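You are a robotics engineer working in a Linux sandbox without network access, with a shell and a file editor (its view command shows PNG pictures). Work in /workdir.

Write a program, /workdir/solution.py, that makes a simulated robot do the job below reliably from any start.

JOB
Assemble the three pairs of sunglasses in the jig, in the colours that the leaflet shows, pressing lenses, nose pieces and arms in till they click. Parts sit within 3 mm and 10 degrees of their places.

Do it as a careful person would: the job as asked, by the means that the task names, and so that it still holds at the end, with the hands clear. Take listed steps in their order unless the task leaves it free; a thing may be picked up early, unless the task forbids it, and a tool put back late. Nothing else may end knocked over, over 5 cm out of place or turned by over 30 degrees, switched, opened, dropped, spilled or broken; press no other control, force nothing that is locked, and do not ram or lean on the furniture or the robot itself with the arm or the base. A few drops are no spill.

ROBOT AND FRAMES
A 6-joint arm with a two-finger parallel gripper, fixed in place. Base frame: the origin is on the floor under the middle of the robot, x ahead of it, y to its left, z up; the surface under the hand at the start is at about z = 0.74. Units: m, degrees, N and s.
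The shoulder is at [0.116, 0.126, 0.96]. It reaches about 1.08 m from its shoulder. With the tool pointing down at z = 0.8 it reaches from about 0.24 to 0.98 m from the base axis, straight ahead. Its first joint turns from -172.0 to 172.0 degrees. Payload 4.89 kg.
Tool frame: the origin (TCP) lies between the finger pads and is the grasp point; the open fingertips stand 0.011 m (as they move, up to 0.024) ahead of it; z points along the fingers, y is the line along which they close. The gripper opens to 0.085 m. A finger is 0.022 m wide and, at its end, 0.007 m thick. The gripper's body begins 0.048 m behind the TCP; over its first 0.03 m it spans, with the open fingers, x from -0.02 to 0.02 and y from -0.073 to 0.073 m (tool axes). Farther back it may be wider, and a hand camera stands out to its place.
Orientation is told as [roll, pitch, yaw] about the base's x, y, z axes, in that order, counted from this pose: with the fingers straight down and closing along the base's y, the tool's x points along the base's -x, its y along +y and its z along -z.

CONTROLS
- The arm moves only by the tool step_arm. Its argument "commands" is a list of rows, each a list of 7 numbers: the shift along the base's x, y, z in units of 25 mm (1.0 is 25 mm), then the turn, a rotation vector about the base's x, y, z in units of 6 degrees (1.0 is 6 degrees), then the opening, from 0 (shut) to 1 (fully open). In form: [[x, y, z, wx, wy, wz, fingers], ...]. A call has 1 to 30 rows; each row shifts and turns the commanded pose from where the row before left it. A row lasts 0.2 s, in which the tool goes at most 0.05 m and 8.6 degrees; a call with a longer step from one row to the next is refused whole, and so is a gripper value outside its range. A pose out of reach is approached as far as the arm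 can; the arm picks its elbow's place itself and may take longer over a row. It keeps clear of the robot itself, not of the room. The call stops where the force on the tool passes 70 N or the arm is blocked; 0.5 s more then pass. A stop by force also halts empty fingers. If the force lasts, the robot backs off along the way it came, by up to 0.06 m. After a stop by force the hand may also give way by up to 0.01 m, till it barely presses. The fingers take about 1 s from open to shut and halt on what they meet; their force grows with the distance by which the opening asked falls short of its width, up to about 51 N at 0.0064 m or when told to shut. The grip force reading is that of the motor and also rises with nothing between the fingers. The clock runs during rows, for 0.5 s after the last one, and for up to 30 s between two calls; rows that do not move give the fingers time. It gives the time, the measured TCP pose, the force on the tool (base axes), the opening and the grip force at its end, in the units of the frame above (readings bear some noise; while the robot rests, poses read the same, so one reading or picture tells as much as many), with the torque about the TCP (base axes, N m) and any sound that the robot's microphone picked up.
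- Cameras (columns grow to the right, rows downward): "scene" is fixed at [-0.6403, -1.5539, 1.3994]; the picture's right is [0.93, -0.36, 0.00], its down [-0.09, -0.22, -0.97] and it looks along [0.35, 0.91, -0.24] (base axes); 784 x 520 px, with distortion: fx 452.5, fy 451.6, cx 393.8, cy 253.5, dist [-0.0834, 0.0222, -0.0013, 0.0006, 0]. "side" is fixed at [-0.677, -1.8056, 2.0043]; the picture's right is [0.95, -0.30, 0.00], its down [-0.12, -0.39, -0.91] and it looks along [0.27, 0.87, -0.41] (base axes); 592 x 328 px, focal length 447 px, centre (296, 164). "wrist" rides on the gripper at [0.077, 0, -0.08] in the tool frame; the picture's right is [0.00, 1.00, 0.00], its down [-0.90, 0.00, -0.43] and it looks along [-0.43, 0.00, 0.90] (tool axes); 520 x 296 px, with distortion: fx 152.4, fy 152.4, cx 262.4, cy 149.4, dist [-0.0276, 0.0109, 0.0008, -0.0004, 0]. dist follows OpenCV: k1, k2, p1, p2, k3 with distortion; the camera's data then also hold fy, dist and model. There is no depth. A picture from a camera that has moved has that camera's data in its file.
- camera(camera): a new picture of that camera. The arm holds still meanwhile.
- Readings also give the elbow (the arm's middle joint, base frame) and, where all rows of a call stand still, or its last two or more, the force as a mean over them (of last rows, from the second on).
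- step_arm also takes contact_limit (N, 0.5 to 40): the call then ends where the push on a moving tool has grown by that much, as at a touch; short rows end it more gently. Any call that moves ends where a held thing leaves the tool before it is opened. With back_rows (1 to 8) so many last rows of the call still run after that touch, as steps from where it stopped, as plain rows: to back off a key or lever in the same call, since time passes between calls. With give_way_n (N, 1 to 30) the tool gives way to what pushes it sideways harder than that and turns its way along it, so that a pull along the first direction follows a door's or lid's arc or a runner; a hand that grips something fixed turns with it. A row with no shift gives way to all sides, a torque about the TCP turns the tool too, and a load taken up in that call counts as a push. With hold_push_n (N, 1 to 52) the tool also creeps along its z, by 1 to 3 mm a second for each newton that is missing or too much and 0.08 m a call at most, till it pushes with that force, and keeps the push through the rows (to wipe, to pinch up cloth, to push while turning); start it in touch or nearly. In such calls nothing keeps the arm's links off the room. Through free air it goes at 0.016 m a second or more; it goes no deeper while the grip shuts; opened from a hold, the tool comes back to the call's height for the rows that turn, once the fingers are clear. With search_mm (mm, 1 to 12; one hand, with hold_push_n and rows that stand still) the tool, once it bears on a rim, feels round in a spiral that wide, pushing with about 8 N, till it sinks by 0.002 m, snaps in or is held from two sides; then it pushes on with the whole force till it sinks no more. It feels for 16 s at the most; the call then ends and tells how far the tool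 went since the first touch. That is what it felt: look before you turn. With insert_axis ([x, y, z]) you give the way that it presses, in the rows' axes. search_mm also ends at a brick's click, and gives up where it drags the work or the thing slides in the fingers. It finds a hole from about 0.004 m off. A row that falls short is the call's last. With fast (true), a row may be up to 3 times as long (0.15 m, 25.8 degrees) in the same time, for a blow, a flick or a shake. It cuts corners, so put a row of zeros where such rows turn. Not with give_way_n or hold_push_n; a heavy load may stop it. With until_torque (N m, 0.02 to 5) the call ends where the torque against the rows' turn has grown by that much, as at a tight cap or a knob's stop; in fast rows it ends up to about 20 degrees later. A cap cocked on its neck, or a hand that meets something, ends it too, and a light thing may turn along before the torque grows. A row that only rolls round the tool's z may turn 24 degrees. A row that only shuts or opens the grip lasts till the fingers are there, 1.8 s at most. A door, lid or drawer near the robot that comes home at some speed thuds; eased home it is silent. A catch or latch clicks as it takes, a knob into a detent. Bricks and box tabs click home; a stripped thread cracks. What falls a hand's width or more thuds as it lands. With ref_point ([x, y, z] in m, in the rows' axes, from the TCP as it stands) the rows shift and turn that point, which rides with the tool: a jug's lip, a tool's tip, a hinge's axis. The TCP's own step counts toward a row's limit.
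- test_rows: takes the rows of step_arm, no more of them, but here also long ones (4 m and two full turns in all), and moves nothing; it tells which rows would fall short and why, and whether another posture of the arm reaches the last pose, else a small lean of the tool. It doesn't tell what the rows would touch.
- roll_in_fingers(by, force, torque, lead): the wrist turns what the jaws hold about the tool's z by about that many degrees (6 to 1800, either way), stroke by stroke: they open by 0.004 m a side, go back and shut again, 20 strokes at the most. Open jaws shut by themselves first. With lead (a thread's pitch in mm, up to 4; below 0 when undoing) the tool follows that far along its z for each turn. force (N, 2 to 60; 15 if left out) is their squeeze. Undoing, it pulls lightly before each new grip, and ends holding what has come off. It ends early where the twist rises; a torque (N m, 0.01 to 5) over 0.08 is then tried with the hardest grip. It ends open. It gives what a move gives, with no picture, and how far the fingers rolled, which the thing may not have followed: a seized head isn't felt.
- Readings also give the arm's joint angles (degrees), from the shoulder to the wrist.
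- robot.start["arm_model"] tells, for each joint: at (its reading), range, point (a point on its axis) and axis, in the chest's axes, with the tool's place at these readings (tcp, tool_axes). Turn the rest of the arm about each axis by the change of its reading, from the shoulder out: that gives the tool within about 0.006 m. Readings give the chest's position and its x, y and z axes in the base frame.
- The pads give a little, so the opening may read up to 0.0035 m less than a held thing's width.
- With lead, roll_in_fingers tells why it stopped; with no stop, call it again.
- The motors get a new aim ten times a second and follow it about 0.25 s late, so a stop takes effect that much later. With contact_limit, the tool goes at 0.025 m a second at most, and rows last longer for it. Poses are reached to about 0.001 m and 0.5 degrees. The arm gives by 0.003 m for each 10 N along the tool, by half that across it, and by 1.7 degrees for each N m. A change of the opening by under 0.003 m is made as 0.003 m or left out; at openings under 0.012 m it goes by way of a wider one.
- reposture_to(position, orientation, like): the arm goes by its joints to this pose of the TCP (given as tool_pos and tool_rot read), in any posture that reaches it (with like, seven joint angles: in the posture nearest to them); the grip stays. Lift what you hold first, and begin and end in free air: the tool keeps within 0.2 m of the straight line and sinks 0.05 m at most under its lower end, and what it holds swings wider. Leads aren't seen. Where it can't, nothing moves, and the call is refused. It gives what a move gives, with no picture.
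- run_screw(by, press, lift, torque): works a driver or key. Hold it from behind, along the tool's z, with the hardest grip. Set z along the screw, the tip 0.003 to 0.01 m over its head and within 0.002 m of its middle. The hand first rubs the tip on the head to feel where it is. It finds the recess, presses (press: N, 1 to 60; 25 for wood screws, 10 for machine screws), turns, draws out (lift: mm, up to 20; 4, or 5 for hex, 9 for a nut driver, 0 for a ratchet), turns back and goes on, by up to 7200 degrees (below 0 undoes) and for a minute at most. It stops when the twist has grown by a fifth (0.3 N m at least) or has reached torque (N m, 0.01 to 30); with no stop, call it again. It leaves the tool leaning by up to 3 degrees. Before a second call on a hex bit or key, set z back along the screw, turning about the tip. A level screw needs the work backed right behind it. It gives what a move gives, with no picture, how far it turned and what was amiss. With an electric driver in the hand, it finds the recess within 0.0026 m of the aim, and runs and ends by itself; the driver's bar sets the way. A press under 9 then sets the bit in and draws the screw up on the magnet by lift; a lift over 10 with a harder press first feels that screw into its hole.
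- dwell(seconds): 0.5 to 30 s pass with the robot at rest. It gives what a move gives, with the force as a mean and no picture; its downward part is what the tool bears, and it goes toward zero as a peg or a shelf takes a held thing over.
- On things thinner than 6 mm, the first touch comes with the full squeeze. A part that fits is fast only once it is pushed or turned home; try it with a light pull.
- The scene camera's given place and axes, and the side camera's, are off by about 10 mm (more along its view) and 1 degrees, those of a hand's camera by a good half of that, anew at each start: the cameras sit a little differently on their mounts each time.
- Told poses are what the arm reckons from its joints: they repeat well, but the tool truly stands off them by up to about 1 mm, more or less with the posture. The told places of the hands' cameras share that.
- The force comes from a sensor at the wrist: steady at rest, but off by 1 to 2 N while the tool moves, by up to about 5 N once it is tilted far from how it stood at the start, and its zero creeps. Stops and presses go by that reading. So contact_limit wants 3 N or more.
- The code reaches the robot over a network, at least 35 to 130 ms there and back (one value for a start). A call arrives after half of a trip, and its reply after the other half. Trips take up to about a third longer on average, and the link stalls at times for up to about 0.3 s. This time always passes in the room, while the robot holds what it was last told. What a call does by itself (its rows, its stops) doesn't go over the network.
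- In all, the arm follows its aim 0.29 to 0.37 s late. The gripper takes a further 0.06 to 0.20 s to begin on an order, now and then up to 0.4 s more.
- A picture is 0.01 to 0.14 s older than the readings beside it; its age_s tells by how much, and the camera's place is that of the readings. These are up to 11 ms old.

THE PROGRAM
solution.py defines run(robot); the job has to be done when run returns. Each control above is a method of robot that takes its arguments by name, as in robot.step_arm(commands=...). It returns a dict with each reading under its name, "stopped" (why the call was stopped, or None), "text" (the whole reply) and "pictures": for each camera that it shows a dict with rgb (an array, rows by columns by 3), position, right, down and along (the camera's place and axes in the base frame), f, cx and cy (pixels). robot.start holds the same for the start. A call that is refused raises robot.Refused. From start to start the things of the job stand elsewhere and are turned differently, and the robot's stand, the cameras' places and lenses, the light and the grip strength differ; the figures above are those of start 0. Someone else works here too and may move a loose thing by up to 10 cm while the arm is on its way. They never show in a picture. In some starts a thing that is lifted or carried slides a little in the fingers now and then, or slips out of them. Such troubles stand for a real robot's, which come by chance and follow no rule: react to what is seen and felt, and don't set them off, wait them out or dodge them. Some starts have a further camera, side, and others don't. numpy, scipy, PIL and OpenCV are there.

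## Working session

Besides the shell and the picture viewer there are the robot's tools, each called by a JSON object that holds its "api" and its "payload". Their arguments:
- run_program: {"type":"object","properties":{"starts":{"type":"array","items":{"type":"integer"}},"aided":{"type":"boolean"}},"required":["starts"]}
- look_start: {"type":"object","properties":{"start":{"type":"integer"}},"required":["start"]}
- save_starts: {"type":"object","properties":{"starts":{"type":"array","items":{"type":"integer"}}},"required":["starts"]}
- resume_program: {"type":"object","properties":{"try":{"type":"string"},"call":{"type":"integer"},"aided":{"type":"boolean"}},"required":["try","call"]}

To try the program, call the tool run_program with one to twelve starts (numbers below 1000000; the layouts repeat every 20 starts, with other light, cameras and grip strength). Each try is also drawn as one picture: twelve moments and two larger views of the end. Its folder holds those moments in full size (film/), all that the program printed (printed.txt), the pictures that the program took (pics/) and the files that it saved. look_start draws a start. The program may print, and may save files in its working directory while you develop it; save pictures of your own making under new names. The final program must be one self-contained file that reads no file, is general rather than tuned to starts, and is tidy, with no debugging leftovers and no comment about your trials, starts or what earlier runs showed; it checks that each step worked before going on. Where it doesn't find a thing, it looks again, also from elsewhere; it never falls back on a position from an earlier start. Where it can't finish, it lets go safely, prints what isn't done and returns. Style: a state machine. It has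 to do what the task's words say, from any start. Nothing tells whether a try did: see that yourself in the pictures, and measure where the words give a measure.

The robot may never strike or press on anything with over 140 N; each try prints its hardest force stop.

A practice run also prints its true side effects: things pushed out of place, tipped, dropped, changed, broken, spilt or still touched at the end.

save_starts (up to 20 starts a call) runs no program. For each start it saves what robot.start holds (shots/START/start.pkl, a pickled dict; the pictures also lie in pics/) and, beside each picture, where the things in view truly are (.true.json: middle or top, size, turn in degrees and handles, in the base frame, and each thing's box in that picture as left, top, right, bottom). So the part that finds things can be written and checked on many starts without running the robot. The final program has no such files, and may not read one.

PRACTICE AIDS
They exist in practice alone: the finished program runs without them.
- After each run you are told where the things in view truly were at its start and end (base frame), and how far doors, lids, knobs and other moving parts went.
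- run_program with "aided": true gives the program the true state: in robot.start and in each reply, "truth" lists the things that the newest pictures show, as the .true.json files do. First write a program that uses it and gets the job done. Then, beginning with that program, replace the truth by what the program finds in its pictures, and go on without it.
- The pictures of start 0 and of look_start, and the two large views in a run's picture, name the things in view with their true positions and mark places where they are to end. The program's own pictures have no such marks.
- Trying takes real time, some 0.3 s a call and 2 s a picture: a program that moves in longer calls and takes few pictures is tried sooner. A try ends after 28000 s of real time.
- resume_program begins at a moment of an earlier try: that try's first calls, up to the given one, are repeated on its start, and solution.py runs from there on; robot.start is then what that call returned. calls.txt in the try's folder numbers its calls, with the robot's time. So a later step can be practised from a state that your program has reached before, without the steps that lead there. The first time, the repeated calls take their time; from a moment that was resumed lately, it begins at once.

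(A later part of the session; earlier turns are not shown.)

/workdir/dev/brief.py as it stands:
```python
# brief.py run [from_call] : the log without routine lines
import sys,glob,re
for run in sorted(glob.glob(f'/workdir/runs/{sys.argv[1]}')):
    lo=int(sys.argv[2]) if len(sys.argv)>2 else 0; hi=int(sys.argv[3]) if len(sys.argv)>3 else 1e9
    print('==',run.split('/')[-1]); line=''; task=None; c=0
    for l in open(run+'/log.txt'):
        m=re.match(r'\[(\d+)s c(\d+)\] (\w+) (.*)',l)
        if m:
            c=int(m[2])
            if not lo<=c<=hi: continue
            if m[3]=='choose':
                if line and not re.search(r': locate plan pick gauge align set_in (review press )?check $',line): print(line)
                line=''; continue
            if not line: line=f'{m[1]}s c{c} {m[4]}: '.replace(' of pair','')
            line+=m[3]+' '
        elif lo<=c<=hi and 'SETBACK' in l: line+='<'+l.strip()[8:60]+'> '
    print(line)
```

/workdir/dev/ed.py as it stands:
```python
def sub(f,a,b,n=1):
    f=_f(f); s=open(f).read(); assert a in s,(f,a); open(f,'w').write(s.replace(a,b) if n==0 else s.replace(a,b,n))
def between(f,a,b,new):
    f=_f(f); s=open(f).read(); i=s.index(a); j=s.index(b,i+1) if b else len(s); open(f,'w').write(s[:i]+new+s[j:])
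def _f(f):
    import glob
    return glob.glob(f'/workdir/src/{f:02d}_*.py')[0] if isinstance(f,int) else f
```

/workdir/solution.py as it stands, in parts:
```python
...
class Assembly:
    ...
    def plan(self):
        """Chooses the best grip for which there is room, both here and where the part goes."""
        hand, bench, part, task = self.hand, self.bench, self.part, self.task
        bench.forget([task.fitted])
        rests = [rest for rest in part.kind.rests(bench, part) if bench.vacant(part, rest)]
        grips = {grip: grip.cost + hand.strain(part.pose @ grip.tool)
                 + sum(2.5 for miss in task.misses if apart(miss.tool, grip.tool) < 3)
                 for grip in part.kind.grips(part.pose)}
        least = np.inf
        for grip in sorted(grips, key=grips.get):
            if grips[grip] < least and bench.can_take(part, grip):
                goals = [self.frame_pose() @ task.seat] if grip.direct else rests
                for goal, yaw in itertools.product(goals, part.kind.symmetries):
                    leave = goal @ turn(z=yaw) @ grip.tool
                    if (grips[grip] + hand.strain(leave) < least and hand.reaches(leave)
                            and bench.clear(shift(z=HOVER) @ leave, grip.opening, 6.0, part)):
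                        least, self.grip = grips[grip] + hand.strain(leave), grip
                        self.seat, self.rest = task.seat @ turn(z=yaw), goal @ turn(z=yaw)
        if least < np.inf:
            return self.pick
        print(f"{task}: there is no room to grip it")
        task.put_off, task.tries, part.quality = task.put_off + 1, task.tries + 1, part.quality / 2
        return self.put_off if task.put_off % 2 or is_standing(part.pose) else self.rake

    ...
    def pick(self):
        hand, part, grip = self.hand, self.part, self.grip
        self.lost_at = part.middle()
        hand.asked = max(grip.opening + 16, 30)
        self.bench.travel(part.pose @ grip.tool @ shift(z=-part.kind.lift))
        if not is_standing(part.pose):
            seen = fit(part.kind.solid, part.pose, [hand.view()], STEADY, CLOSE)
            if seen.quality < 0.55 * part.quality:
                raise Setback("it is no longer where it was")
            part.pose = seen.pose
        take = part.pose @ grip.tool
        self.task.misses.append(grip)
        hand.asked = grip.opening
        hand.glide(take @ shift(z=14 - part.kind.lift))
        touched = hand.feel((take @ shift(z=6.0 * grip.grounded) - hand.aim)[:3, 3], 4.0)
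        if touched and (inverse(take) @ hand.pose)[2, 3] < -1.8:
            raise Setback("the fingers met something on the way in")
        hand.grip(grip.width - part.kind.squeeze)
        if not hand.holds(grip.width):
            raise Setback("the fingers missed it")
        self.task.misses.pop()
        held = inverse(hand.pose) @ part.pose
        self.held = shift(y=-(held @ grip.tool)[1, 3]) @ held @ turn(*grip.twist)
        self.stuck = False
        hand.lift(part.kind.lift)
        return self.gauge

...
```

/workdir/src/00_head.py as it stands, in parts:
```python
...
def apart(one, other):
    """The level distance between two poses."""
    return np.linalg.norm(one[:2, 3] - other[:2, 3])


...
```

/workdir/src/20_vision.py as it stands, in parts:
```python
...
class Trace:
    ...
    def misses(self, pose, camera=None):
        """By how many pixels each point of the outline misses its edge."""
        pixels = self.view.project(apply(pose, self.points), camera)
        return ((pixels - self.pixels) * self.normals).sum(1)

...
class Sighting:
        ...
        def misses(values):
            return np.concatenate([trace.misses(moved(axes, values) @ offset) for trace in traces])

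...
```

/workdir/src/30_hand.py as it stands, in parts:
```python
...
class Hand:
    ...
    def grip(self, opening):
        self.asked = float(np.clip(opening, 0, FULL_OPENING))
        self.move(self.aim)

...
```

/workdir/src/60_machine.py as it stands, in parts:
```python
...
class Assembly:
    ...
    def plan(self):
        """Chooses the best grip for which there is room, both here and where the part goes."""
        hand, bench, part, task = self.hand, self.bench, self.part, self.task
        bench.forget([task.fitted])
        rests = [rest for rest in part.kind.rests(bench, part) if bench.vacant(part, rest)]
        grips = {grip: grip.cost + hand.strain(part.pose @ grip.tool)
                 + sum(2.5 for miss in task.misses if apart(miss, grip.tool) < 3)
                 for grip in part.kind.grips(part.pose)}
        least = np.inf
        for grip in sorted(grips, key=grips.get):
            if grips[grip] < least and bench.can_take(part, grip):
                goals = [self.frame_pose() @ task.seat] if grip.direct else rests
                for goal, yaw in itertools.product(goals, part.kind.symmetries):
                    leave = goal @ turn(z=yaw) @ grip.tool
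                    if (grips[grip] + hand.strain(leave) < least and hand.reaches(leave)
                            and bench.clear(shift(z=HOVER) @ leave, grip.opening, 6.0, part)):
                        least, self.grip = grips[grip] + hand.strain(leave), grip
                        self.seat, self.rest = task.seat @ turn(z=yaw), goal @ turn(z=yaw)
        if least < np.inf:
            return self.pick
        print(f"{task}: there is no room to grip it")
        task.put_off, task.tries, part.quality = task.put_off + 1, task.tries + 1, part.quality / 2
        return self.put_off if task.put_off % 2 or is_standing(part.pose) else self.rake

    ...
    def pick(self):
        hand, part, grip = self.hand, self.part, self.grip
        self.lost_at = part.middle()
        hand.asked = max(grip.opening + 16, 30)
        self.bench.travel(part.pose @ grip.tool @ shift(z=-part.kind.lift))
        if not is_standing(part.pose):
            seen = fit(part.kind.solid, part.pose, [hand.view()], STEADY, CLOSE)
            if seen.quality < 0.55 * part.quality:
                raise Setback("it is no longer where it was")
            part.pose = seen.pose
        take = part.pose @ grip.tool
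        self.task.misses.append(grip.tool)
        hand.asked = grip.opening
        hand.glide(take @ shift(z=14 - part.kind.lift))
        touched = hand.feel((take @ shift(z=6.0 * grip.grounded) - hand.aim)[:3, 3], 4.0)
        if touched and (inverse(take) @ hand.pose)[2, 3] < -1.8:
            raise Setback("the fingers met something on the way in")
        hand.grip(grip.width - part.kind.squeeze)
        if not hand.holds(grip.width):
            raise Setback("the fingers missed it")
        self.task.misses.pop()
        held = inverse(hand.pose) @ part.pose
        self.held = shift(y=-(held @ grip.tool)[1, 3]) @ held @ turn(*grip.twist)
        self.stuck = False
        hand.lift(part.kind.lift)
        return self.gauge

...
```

```bash
cd /workdir; cat > dev/t.py <<'P'
from ed import *
sub(60,"apart(miss.tool, grip.tool)","apart(miss, grip.tool)")
sub(60,"self.task.misses.append(grip)","self.task.misses.append(grip.tool)")
P
PYTHONPATH=$PYTHONPATH:dev python dev/t.py; ls runs/033_start15 | head -30 | tr '\n' ' '; python dev/brief.py '033_start1[456]' | cut -c1-150 | awk '{k=$0; sub(/^[0-9]+s c[0-9]+ /,"",k); if(k!=p && k!=pp) print; pp=p; p=k}'
```

```text
bench.pk calls.txt film film.png log.txt pics printed.txt shots00.pk shots01.pk shots02.pk shots03.pk shots04.pk shots05.pk shots06.pk solution.py states.pk == 033_start14
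0s c0 : survey calibrate take_stock read_leaflet 
291s c193 white frame 1: locate plan pick gauge align <DROPPED> recover 
323s c213 white frame 1: search 
483s c322 blue lens 1: locate plan pick gauge set_aside <it slipped out of the fingers> recover 
510s c340 blue lens 1: search 
532s c355 blue lens 1: locate plan put_off 
765s c520 brown lens 2: locate plan pick gauge set_aside 
798s c541 brown lens 2: locate plan pick gauge align <DROPPED> recover 
830s c560 brown lens 2: search 
848s c575 brown lens 2: locate plan pick <the fingers missed it> recover 
== 033_start15
0s c0 : survey calibrate take_stock read_leaflet 
272s c183 white frame 1: locate plan pick gauge align <DROPPED> recover 
303s c205 white frame 1: search 
325s c220 red frame 2: locate plan pick gauge align <DROPPED> recover 
364s c241 red frame 2: search 
588s c404 blue lens 1: locate plan pick gauge align <DROPPED> recover 
618s c423 blue lens 1: search 
692s c479 blue lens 1: locate plan pick <a move was stopped: stopped in row 2: the held thing> recover 
1192s c842 brown lens 2: locate plan pick gauge align <DROPPED> recover 
1220s c861 brown lens 2: search 
1239s c876 blue lens 1: locate plan pick <a move was stopped: stopped in row 2: the held thing> recover 
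1266s c894 blue lens 1: search 
1402s c993 green lens 3: locate plan pick gauge set_aside 
1437s c1015 green lens 3: locate plan pick gauge align <DROPPED> recover 
1468s c1034 green lens 3: search 
1558s c1103 brown lens 2: locate plan pick gauge set_aside 
2153s c1505 white arm 1: inspect finish 
== 033_start16
0s c0 : survey calibrate take_stock read_leaflet 
448s c312 red frame 2: locate plan pick gauge align <DROPPED> recover 
478s c332 red frame 2: search 
634s c442 brown lens 2: search 
980s c683 blue lens 1: locate plan pick gauge align <DROPPED> recover 
1007s c702 blue lens 1: search 
1085s c760 green lens 3: locate <it is no longer where it was> recover 
1101s c771 blue lens 1: locate plan pick gauge set_aside 
1208s c843 green lens 3: search 
1306s c913 brown lens 2: locate <it is no longer where it was> recover 
1321s c924 brown lens 2: search 
1339s c939 brown lens 2: locate plan pick gauge align <DROPPED> recover 
1394s c974 brown lens 2: locate plan pick gauge set_aside 
1529s c1069 nose piece 2: locate plan pick gauge align <DROPPED> recover 
1559s c1090 nose piece 2: search 
1641s c1154 nose piece 1: locate plan pick gauge align <DROPPED> recover 
1668s c1175 nose piece 1: search 
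1688s c1190 nose piece 1: locate plan pick gauge set_aside 
1882s c1314 white arm 1: locate plan pick gauge <DROPPED> recover 
1914s c1329 white arm 1: search 
1936s c1344 white arm 1: locate plan pick gauge set_aside <it slipped out of the fingers> recover 
1998s c1379 white arm 1: locate plan pick gauge set_aside 
2120s c1438 red arm 2: locate plan pick <a move was stopped: stopped in row 4: the held thing> recover 
2149s c1452 red arm 2: search 
2178s c1468 white arm 1: search 
2199s c1480 red arm 2: locate plan pick gauge <a move was stopped: stopped in row 6: the held thing> recover 
2227s c1494 red arm 2: search 
2420s c1619 white arm 1: inspect finish 
```

```bash
cd /workdir && ls && wc -l src/*.py && cat src/00_head.py src/10_shapes.py src/20_vision.py
```

```text
dev
lay.py
pics
runs
shots
solution.py
src
start0
v
  105 src/00_head.py
  161 src/10_shapes.py
  267 src/20_vision.py
   60 src/25_fixtures.py
   35 src/27_leaflet.py
  152 src/30_hand.py
  308 src/40_kinds.py
  229 src/50_bench.py
  493 src/60_machine.py
 1810 total
"""Assembles three pairs of sunglasses in a jig, in the colours that the leaflet shows.

Lengths are in millimetres, angles in degrees and forces in newtons. A pose is a 4 x 4 matrix
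in the robot's base frame. Everything is found with the wrist camera, by fitting the outlines
of simple solids to the edges in its pictures. The state machine is the class Assembly.
"""
import contextlib
import copy
import functools
import itertools
import re
from dataclasses import dataclass, field

import cv2
import numpy as np
from scipy import ndimage
from scipy.optimize import linprog
from scipy.spatial.distance import cdist
from scipy.spatial.transform import Rotation


class Setback(Exception):
    """A step did not work out; the state machine decides how to go on."""


class NoRoom(Setback):
    """A move was not begun, as the hand would not get through."""


# ---------------------------------------------------------------- poses

def shift(x=0.0, y=0.0, z=0.0):
    pose = np.eye(4)
    pose[:3, 3] = x, y, z
    return pose


def turn(x=0.0, y=0.0, z=0.0):
    """The turn by a rotation vector."""
    pose = np.eye(4)
    pose[:3, :3] = cv2.Rodrigues(np.radians([x, y, z]))[0]
    return pose


def moved(pose, change):
    """The pose shifted and turned by six numbers, in its own axes."""
    return pose @ shift(*change[:3]) @ turn(*change[3:6])


def inverse(pose):
    return np.linalg.inv(pose)


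def apply(pose, points):
    return np.asarray(points, float) @ pose[:3, :3].T + pose[:3, 3]


def place_of(pose):
    return pose[:3, 3].copy()


def placed(pose, place):
    """The same orientation at another place."""
    return shift(*(place - pose[:3, 3])) @ pose


def at_height(pose, z):
    return shift(z=z - pose[2, 3]) @ pose


def yaw_of(pose):
    return np.degrees(np.arctan2(-pose[0, 1], pose[1, 1]))


def tilt_of(pose):
    return np.degrees(np.arccos(min(1.0, abs(pose[2, 2]))))


def levelled(pose):
    return shift(*pose[:3, 3]) @ turn(z=yaw_of(pose))


def turn_between(start, end):
    """The rotation vector, in base axes, that leads from one orientation to the other."""
    return Rotation.from_matrix(end[:3, :3] @ start[:3, :3].T).as_rotvec(degrees=True)


def apart(one, other):
    """The level distance between two poses."""
    return np.linalg.norm(one[:2, 3] - other[:2, 3])


def wrapped(angle, period=360.0):
    return (angle + period / 2) % period - period / 2


def unit(vectors):
    return vectors / (np.linalg.norm(vectors, axis=-1, keepdims=True) + 1e-9)


def downward(x, y, z, yaw=0.0, pitch=0.0):
    """A tool pose with the fingers down; a negative pitch swings them away from the camera."""
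    return shift(x, y, z) @ turn(z=yaw) @ turn(y=180 + pitch)


# ---------------------------------------------------------------- shapes of the parts

def rectangle(x0, x1, y0, y1):
    return np.array([[x0, y0], [x1, y0], [x1, y1], [x0, y1]], float)


def oval(half_x, half_y, x=0.0, y=0.0, power=2.0):
    angle = np.linspace(0, 2 * np.pi, 72, endpoint=False)
    cos, sin = np.cos(angle), np.sin(angle)
    radius = (abs(cos / half_x) ** power + abs(sin / half_y) ** power) ** (-1 / power)
    return np.c_[x + radius * cos, y + radius * sin]


def along_outline(outline, spacing):
    """Evenly spaced points on a closed outline, and its direction at each."""
    sides = np.roll(outline, -1, axis=0) - outline
    ends = np.cumsum(np.linalg.norm(sides, axis=1))
    way = np.arange(spacing / 2, ends[-1], spacing)
    side = np.searchsorted(ends, way)
    direction = unit(sides)[side]
    return outline[side] + sides[side] - direction * (ends[side] - way)[:, None], direction


class Solid:
    """A part made of upright prisms that stand on z = floor.

    Each layer is (outline, height). Later layers replace earlier ones, so height 0 cuts a hole.
    With crisp_top, the edges of the top face show even where they lie before the part itself.
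    """

    RAY_STEPS = np.r_[np.arange(0.1, 2, 0.2), np.arange(2, 8, 0.6), np.arange(8, 40, 1.5)]

    def __init__(self, layers, spacing, floor=0.0, cell=0.1, crisp_top=False):
        corners = np.vstack([outline for outline, _ in layers])
        self.origin, self.cell, self.floor = corners.min(0) - 1, cell, floor
        self.radius = np.linalg.norm(corners, axis=1).max()
        self.face = floor + layers[0][1]
        self.middle = np.r_[corners.min(0) + corners.max(0), floor + self.face] / 2
        columns, rows = ((corners.max(0) + 1 - self.origin) / cell).astype(int)
        self.heights = np.zeros((rows, columns), np.float32)
        for outline, height in layers:
            cells = np.round((outline - self.origin) / cell).astype(np.int32)
            cv2.fillPoly(self.heights, [cells], float(height))
        points, directions = [], []
        for outline, _ in layers:
            xy, direction = along_outline(outline, spacing)
            across = direction[:, ::-1] * [3 * cell, -3 * cell]
            low, high = np.sort([self.height_at(xy + across), self.height_at(xy - across)], axis=0)
            for level in (low, high):
                points.append(np.c_[xy, floor + level][high > low])
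                directions.append(np.c_[direction, 0 * level][high > low])
        self.points, self.directions = np.vstack(points), np.vstack(directions)
        self.crisp = crisp_top & (self.points[:, 2] > self.points[:, 2].max() - 0.1)
        every = int(spacing / cell)
        inner = ndimage.minimum_filter(self.heights, int(1.6 / cell))[::every, ::every]
        self.body = np.c_[self.origin + np.argwhere(inner)[:, ::-1] * every * cell,
                          floor + inner[inner > 0] / 2]

    def beyond(self, y):
        """The same solid, with only what lies beyond a y showing."""
        part, kept = copy.copy(self), self.points[:, 1] > y
        part.points, part.directions = self.points[kept], self.directions[kept]
        part.crisp, part.body = self.crisp[kept], self.body[self.body[:, 1] > y]
        return part

    def height_at(self, xy):
        cells = np.round((xy - self.origin) / self.cell).astype(int)
        rows, columns = self.heights.shape
        return self.heights[cells[..., 1].clip(0, rows - 1), cells[..., 0].clip(0, columns - 1)]

    def contains(self, points):
        level = points[..., 2] - self.floor
        return (level > 0) & (level < self.height_at(points[..., :2]))

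    def blocks(self, starts, rays):
        """Whether each ray, leaving its start, runs through the solid."""
        return self.contains(starts[:, None] + rays[:, None] * self.RAY_STEPS[:, None]).any(1)

    def edges_from(self, eye):
        """The edge points, with their directions, that stand out as seen from the eye."""
        rays = unit(eye - self.points)
        across = unit(np.cross(rays, self.directions)) * 3 * self.cell
        one, other = (self.blocks(side, rays) | self.blocks(side, -rays)
                      for side in (self.points + across, self.points - across))
        shown = (one != other) | (self.crisp & (rays[:, 2] > 0.3))
        return self.points[shown], self.directions[shown]

    @functools.cache
    def plan(self, roll):
        """Its edges as seen from above, around its middle, when it is rolled about its y."""
        points, directions = self.edges_from(apply(turn(y=-roll), [0, 0, 1e5]))
        return apply(turn(y=roll), points - self.middle), apply(turn(y=roll), directions)


class Edge:
    """A single straight edge, which can be fitted like a solid."""

    def __init__(self, start, end):
        self.points = np.linspace(start, end, 7)

    def edges_from(self, eye):
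        return self.points, unit(np.gradient(self.points, axis=0))


SIDES = (-1, 1)
TABLE_ABOUT = 740.0
LENS_POWER = 3.0            # lenses and rims are superellipses
LENS_LONG, LENS_SHORT = 50.0, 38.0
LENS_EDGE, LENS_UNDER, LENS_OVER = 1.3, 1.3, 1.4    # edge thickness; faces from its middle
RIM_X, RIM_TOP, LEDGE_TOP, LENS_SEAT = 34.0, 4.5, 1.8, 3.6
PEG_Y, PEG_TOP, PEG_WIDTH = 10.0, 10.5, 4.0
SOCKET_X, SOCKET_Y, SOCKET_TOP, SOCKET_FLOOR = 67.0, 8.0, 12.9, 4.3
NOSE_WIDTH, NOSE_HIGH = 12.4, 9.0
ARM_THICK, ARM_LONG = 4.0, 136.5
PLATE_TOP, BOARD_TOP, POST_TOP, RACK_TOP, SLOT_FLOOR = 10.0, 8.0, 22.0, 40.0, 5.0

# A frame lies on its front; x runs from lens to lens, y towards the brow.
FRAME = Solid([(rectangle(-9, 9, 5, 15), RIM_TOP), (oval(2, 2, 0, PEG_Y), PEG_TOP)]
              + [layer for side in SIDES for layer in (
                  (oval(29.5, 23.5, side * RIM_X, power=LENS_POWER), RIM_TOP),
                  (oval(25.5, 19.5, side * RIM_X, power=LENS_POWER), LEDGE_TOP),
                  (oval(22.6, 16.6, side * RIM_X, power=LENS_POWER), 0),
                  (rectangle(-5, 5, -7, 7) + [side * SOCKET_X, SOCKET_Y], SOCKET_TOP))], 2.0)
LENS_OUTLINE = oval(LENS_LONG / 2, LENS_SHORT / 2, power=LENS_POWER)
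LENS = Solid([(LENS_OUTLINE, LENS_EDGE)], 1.5, floor=-LENS_EDGE / 2)
LENS_FACE = Solid([(LENS_OUTLINE, 0.2)], 1.5, floor=LENS_EDGE / 2 - 0.2)    # only this shows its tint
# A nose piece's origin lies under its hole; its pads point along -y.
NOSE = Solid([(oval(5.7, 5.7), NOSE_HIGH), (oval(2.3, 2.3), 0)]
             + [(rectangle(side * 4.15, side * 6.2, -19, -4), NOSE_HIGH) for side in SIDES],
             0.8, crisp_top=True)
# An arm's origin is the end of its tenon; y runs along it and its hook bends towards x.
ARM = Solid([(np.array([[4, 0], [4, 8.5], [6, 8.5], [3.6, 100.6], [12.7, 122.8], [22.6, ARM_LONG],
                        [15.6, ARM_LONG], [3.5, 122.8], [-3.6, 100.6], [-6, 8.5], [-4, 8.5],
                        [-4, 0]]), ARM_THICK)], 1.5, floor=-ARM_THICK / 2)
RACKED_ARM = ARM.beyond(RACK_TOP)
SHOULDERS = [Edge((side * 6, 8.5, -0.6), (side * 6, 8.5, 0.6)) for side in SIDES]
UPRIGHT = turn(z=-90) @ turn(x=90)      # stands an arm up, its hook towards -y

# The fixtures' origins lie on the table, under their middles; x runs along them.
PLATE = Solid([(rectangle(-124, 124, -89, 89), PLATE_TOP)], 4.0, cell=0.4)
NESTS = [shift(x, 0, PLATE_TOP) @ turn(z=-90) for x in (-85, 0, 85)]
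LOCATORS = Solid([(outline + nest[:2, 3], height)
                  for nest in NESTS for side in SIDES
                  for chamfer, height in ((0, 1.7), (2, 3.8))
                  for outline in (rectangle(24.2 + chamfer, 29.4, side * 26, side * 42),
                                  rectangle(-24.2 - chamfer, -29.4, side * 26, side * 42),
                                  rectangle(0, 16, side * (72.4 + chamfer), side * 77.6))],
                 2.0, floor=PLATE_TOP)
BOARD = Solid([(rectangle(-114, 114, -69.5, 69.5), BOARD_TOP)], 4.0, cell=0.4)
POST = Solid([(oval(12, 12), POST_TOP)], 1.5, floor=-POST_TOP)
POST_ROWS = (32.5, -32.5)
POSTS = [shift(x, y, POST_TOP) for y in POST_ROWS for x in (-85, 0, 85)]
RACK = Solid([(rectangle(-115.3, 115.3, -16.1, 16.1), RACK_TOP)], 4.0, cell=0.4)
FULL_RACK = Solid([(rectangle(-128, 128, -8, 8), SLOT_FLOOR + ARM_LONG)], 4.0, cell=0.4)
SLOTS = [shift(x, 0, SLOT_FLOOR) @ turn(z=yaw) @ UPRIGHT
         for x in range(-100, 101, 40) for yaw in (0, 180)]

# The leaflet's origin is its middle; x runs up the page and y to the reader's left.
LEAFLET = Solid([(rectangle(-147, 147, -210, 210), 0.5)], 6.0, floor=-0.5, cell=0.5, crisp_top=True)
STAND = Solid([(rectangle(-152, 150, -212, 212), 150)], 6.0, floor=-147, cell=0.5)
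ON_STAND = shift(z=5.5) @ turn(y=-60) @ shift(x=147)
# ---------------------------------------------------------------- pictures

def fingertip_reach(opening):
    """How far the fingertips stand ahead of the TCP."""
    return np.interp(opening, [0, 12, 20, 35, 38, 50, 60, 85],
                     [23.9, 24.2, 24.0, 23.0, 22.6, 20.8, 18.7, 10.8])


def hand_boxes(opening):
    """The gripper as boxes (x0, x1, y0, y1, z0, z1) in the tool frame."""
    inner, tip = opening / 2, fingertip_reach(opening)
    half = [(-11, 11, inner, inner + 7.3, tip - 38, tip),
            (-8, 8, inner + 7, inner + 13, tip - 38, tip - 5.5),
            (-14, 14, inner + 2, inner + 24, tip - 62, tip - 32),
            (-18, 18, inner + 2, inner + 34, -48, tip - 44),
            (-20, 20, 0, 73, -75, -46)]
    return [(x0, x1, side * y0, side * y1, z0, z1)
            for x0, x1, y0, y1, z0, z1 in half for side in SIDES]


def box_corners(boxes):
    ends = np.array(list(itertools.product((0, 1), repeat=3)))
    return np.reshape(boxes, (-1, 3, 2))[:, range(3), ends]


class View:
    """A picture of the wrist camera and the pose from which it was taken."""

    def __init__(self, picture, tool, opening, correction):
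        self.rgb = np.asarray(picture["rgb"], np.float32)
        self.focal = np.array([picture["f"], picture.get("fy", picture["f"])])
        self.centre = np.array([picture["cx"], picture["cy"]])
        self.distortion = np.array(picture.get("dist", np.zeros(5)), float)
        self.told = shift(*np.array(picture["position"]) * 1000)
        axes = np.array([picture["right"], picture["down"], picture["along"]]).T
        self.told[:3, :3] = Rotation.from_matrix(axes).as_matrix()
        self.tool, self.opening = tool, opening
        self.correct(correction)

    def correct(self, correction):
        """Sets the camera's true pose, and marks the pixels that the gripper leaves free."""
        self.pose = self.told @ correction
        self.free = np.zeros(self.rgb.shape[:2], np.float32)
        self.free[3:-2, 2:-2] = 1
        for corners in box_corners(hand_boxes(self.opening)):
            self.cover(apply(self.tool, corners))
        return self

    def cover(self, corners):
        """Leaves out the pixels behind a convex body."""
        hull = cv2.convexHull(np.round(self.project(corners)).astype(np.int32))
        cv2.fillConvexPoly(self.free, hull, 0)
        cv2.polylines(self.free, [hull], True, 0, 3)

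    def discount(self, points):
        """Gives less weight to the pixels along edges that are known to be of something else."""
        known = np.zeros_like(self.free)
        for pixel in np.round(self.project(points)).astype(int).tolist():
            cv2.circle(known, pixel, 2, 0.5, -1)
        self.free = np.minimum(self.free, 1 - known)

    def project(self, points, camera=None):
        camera = self.pose if camera is None else camera
        local = (points - camera[:3, 3]) @ camera[:3, :3]
        depth = np.maximum(local[..., 2], 5.0)
        x, y = local[..., 0] / depth, local[..., 1] / depth
        k1, k2, p1, p2, k3 = self.distortion
        r2 = np.minimum(x * x + y * y, 5.0)
        gain = 1 + r2 * (k1 + r2 * (k2 + r2 * k3))
        bent = np.stack([x * gain + 2 * p1 * x * y + p2 * (r2 + 2 * x * x),
                         y * gain + 2 * p2 * x * y + p1 * (r2 + 2 * y * y)], -1)
        return self.centre + self.focal * bent

    def tinted(self, tint, others):
        """The same view, showing only how much of a tint each pixel has that the others lack."""
        _, sizes, axes = np.linalg.svd(unit(np.array(others)), full_matrices=False)
        own = tint - axes[sizes > 0.1].T @ axes[sizes > 0.1] @ tint
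        view = copy.copy(self)
        view.rgb = np.dstack([np.maximum(100 * self.rgb @ own / (own @ own), 0).astype(np.float32)] * 3)
        view.free = self.free * ~ndimage.binary_dilation(self.rgb.max(2) > 240, iterations=3)
        return view

    def fingertips(self):
        return self.tool @ shift(z=fingertip_reach(self.opening) - 3)

    def colours(self, pixels, interpolation=cv2.INTER_LINEAR):
        grid = pixels.astype(np.float32).reshape(-1, pixels.shape[-2], 2)
        colours = cv2.remap(self.rgb, grid, None, interpolation, borderMode=cv2.BORDER_REPLICATE)
        return colours.reshape(*pixels.shape[:-1], 3)

    def weights(self, pixels):
        rows, columns = self.free.shape
        cells = np.round(pixels).astype(int)
        return self.free[cells[..., 1].clip(0, rows - 1), cells[..., 0].clip(0, columns - 1)]

    def shows(self, pixels):
        return self.weights(pixels) > 0


# ---------------------------------------------------------------- fitting solids to edges

class Trace:
    """The picture's edges that lie next to the outline of a solid at a supposed pose."""

    STEP = 0.25

    def __init__(self, view, edges, pose, reach):
        points, directions = edges
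        pixels = view.project(apply(pose, points))
        ahead = view.project(apply(pose, points + 0.1 * directions))
        shown = view.shows(pixels)
        self.view, self.points = view, points[shown]
        self.normals = unit(ahead - pixels)[shown][:, ::-1] * [1, -1]
        self.pixels, self.strength = pixels[shown], view.weights(pixels[shown])
        if shown.any():
            self.snap_to_edges(reach)

    def snap_to_edges(self, reach):
        offsets = np.arange(-reach - 1.5, reach + 1.51, self.STEP)
        across = self.pixels[:, None] + self.normals[:, None] * offsets[:, None]
        along = self.normals[:, None, ::-1] * [0.6, -0.6]
        profile = sum(self.view.colours(across + k * along, cv2.INTER_CUBIC) for k in (-1, 0, 1)) / 3
        slope = ndimage.gaussian_filter1d(profile, 0.5 / self.STEP, axis=1, order=1) / self.STEP
        slope = np.linalg.norm(slope, axis=2)
        peaks = (slope > np.roll(slope, 1, 1)) & (slope >= np.roll(slope, -1, 1))
        appeal = np.sqrt(slope) * peaks * (abs(offsets) <= reach) / (1 + (offsets / reach) ** 2)
        each, best = np.arange(len(slope)), appeal.argmax(1).clip(1, len(offsets) - 2)
        before, top, after = (slope[each, best + k] for k in (-1, 0, 1))
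        fraction = (0.5 * (after - before) / np.maximum(2 * top - before - after, 1e-6)).clip(-1, 1)
        self.pixels = self.pixels + self.normals * (offsets[best] + fraction * self.STEP)[:, None]
        self.strength *= (appeal.max(1) > 0) * top ** 2 / (top ** 2 + 6.0 ** 2)

    def misses(self, pose, camera=None):
        """By how many pixels each point of the outline misses its edge."""
        pixels = self.view.project(apply(pose, self.points), camera)
        return ((pixels - self.pixels) * self.normals).sum(1)

    def support(self, pose):
        return self.strength / (1 + (self.misses(pose) / 0.7) ** 4)


def robust_solve(misses, strength, start, spread, scale):
    """Gauss-Newton with outliers weighted down; spread tells how far each number may be from 0."""
    values, free = start.copy(), np.flatnonzero(spread)
    prior = np.diag(1 / np.asarray(spread, float)[free] ** 2)
    first = misses(values)
    jacobian = np.array([misses(values + 0.02 * np.eye(len(values))[k]) - first
                         for k in free]).T / 0.02
    for _ in range(6):
        error = first + jacobian @ (values - start)[free]
        weighted = jacobian.T * strength / (1 + (error / scale) ** 2) ** 2
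        values[free] -= np.linalg.solve(weighted @ jacobian + prior,
                                        weighted @ error + prior @ values[free])
    return values


@dataclass
class Sighting:
    pose: np.ndarray
    quality: float          # the share of the outline that the pictures confirm


LEVEL = (20, 20, 0, 0, 0, 20)
AFLOAT = (20, 20, 20, 0, 0, 20)
LOOSE = (20, 20, 20, 30, 30, 20)
STEADY = (1, 1, 0, 0, 0, 1)
WIDE, CLOSE, FINE = (6, 4, 3, 2, 1.5), (3, 2, 1.5, 1.5), (2, 1.5)       # reaches, in pixels


def fit(solid, guess, views, spread=LEVEL, reaches=(4, 3, 2, 1.5), axes=None):
    """Moves a solid from a guessed pose until its outline lies on the edges in the views.

    spread tells how far it may shift and turn in the given axes, by default those of the base.
    """
    axes = shift(*guess[:3, 3]) if axes is None else axes
    offset, change, pose, traced = inverse(axes) @ guess, np.zeros(6), guess, None
    for reach in reaches:
        if traced is None or abs(change - traced).max() > 2:
            edges = [solid.edges_from(apply(inverse(pose), view.pose[:3, 3])) for view in views]
            traced = change
        traces = [Trace(view, shown, pose, reach) for view, shown in zip(views, edges)]

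        def misses(values):
            return np.concatenate([trace.misses(moved(axes, values) @ offset) for trace in traces])

        strength = np.concatenate([trace.strength for trace in traces])
        change = robust_solve(misses, strength, change, spread, 0.6 * reach)
        pose = moved(axes, change) @ offset
    support = np.concatenate([trace.support(pose) for trace in traces])
    expected = sum(len(points) for points, _ in edges)
    return Sighting(pose, support.sum() / max(len(support), 0.35 * expected, 1))


def edge_map(view, grid):
    """The edges on a grid of points, as complex numbers whose angle is twice their direction."""
    pixels = view.project(grid)
    plan = cv2.GaussianBlur(view.colours(pixels), (0, 0), 0.7)
    down, right = np.gradient(plan, axis=(0, 1))
    edges = ((right + 1j * down) ** 2).sum(2)
    edges *= view.weights(pixels) / (abs(edges) + 7.0 ** 2)
    return cv2.GaussianBlur(np.dstack([edges.real, edges.imag]).astype(np.float32), (0, 0), 0.7)


def search(solid, view, around, span, cell, yaws, roll=0):
    """Likely poses of a solid in the x-y plane of a pose, up to span (x, y) away from it."""
    points, directions = solid.plan(roll)
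    margin = int(np.linalg.norm(points[:, :2], axis=1).max() / cell) + 2
    xs, ys = (cell * np.arange(-(half // cell) - margin, half // cell + margin + 1) for half in span)
    grid = np.stack(np.broadcast_arrays(xs, ys[:, None], solid.face), -1)
    edges = edge_map(view, apply(around, grid))
    best_score, best_yaw = -1.0, 0.0
    for yaw in yaws:
        cells = np.round(apply(turn(z=yaw), points) / cell).astype(int) + margin
        doubled = -(apply(turn(z=yaw), directions) @ [1, 1j, 0]) ** 2 / len(cells)
        pattern = np.zeros((2 * margin + 1, 2 * margin + 1, 2), np.float32)
        np.add.at(pattern, (cells[:, 1], cells[:, 0]), np.c_[doubled.real, doubled.imag])
        score = cv2.matchTemplate(edges, pattern, cv2.TM_CCORR)
        best_yaw = np.where(score > best_score, yaw, best_yaw)
        best_score = np.maximum(score, best_score)
    peaks = (best_score == ndimage.maximum_filter(best_score, 9)) & (best_score > 0.15)
    centred = shift(*-apply(turn(y=roll), solid.middle)[:2]) @ turn(y=roll)
    return [Sighting(around @ shift(xs[column + margin], ys[row + margin])
                     @ turn(z=best_yaw[row, column]) @ centred, best_score[row, column])
            for row, column in np.argwhere(peaks)]


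def leading(sightings, count):
    """The poses of the best sightings."""
    return [seen.pose for seen in sorted(sightings, key=lambda seen: -seen.quality)[:count]]


def best_fit(solid, guesses, views, spread=LEVEL, reaches=(4, 3, 2, 1.5)):
    fits = [fit(solid, guess, views, spread, reaches) for guess in guesses]
    return max(fits, key=lambda sighting: sighting.quality, default=Sighting(np.eye(4), 0.0))


# ---------------------------------------------------------------- colours

# Red, green and blue as shares of those of the jig's grey plate.
PLASTICS = {"white": (1.05, 1.05, 0.95), "red": (0.7, 0.25, 0.23), "black": (0.24, 0.25, 0.22)}
TINTS = {"blue": (0.26, 0.53, 1.1), "brown": (0.6, 0.36, 0.17), "green": (0.27, 0.5, 0.28)}


def colour_at(points, views, percentile=35):
    """The colour that the views show at these points, leaving out glints."""
    samples = [np.full(3, 255.0)]
    for view in views:
        pixels = view.project(points)
        samples.append(view.colours(pixels)[view.shows(pixels)])
    return np.percentile(np.vstack(samples), percentile, axis=0)


def colour_gap(colour, other):
    """How unlike two colours are; hue counts for more than brightness."""
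    ratio = np.log((np.asarray(colour) + 0.03) / (np.asarray(other) + 0.03))
    return np.linalg.norm(ratio - 0.6 * ratio.mean())


def colour_name(colour, palette):
    return min(palette, key=lambda name: colour_gap(colour, palette[name]), default="")


def has_hue(colour, model):
    """Whether a colour is the model's, only lighter or darker and a little more or less vivid."""
    hue, wanted = (logs - logs.mean() for logs in np.log(np.add([colour, model], 0.03)))
    vividness = np.clip(hue @ wanted / (wanted @ wanted + 1e-9), 0.7, 1.6)
    return np.linalg.norm(hue - vividness * wanted) < 0.19
```

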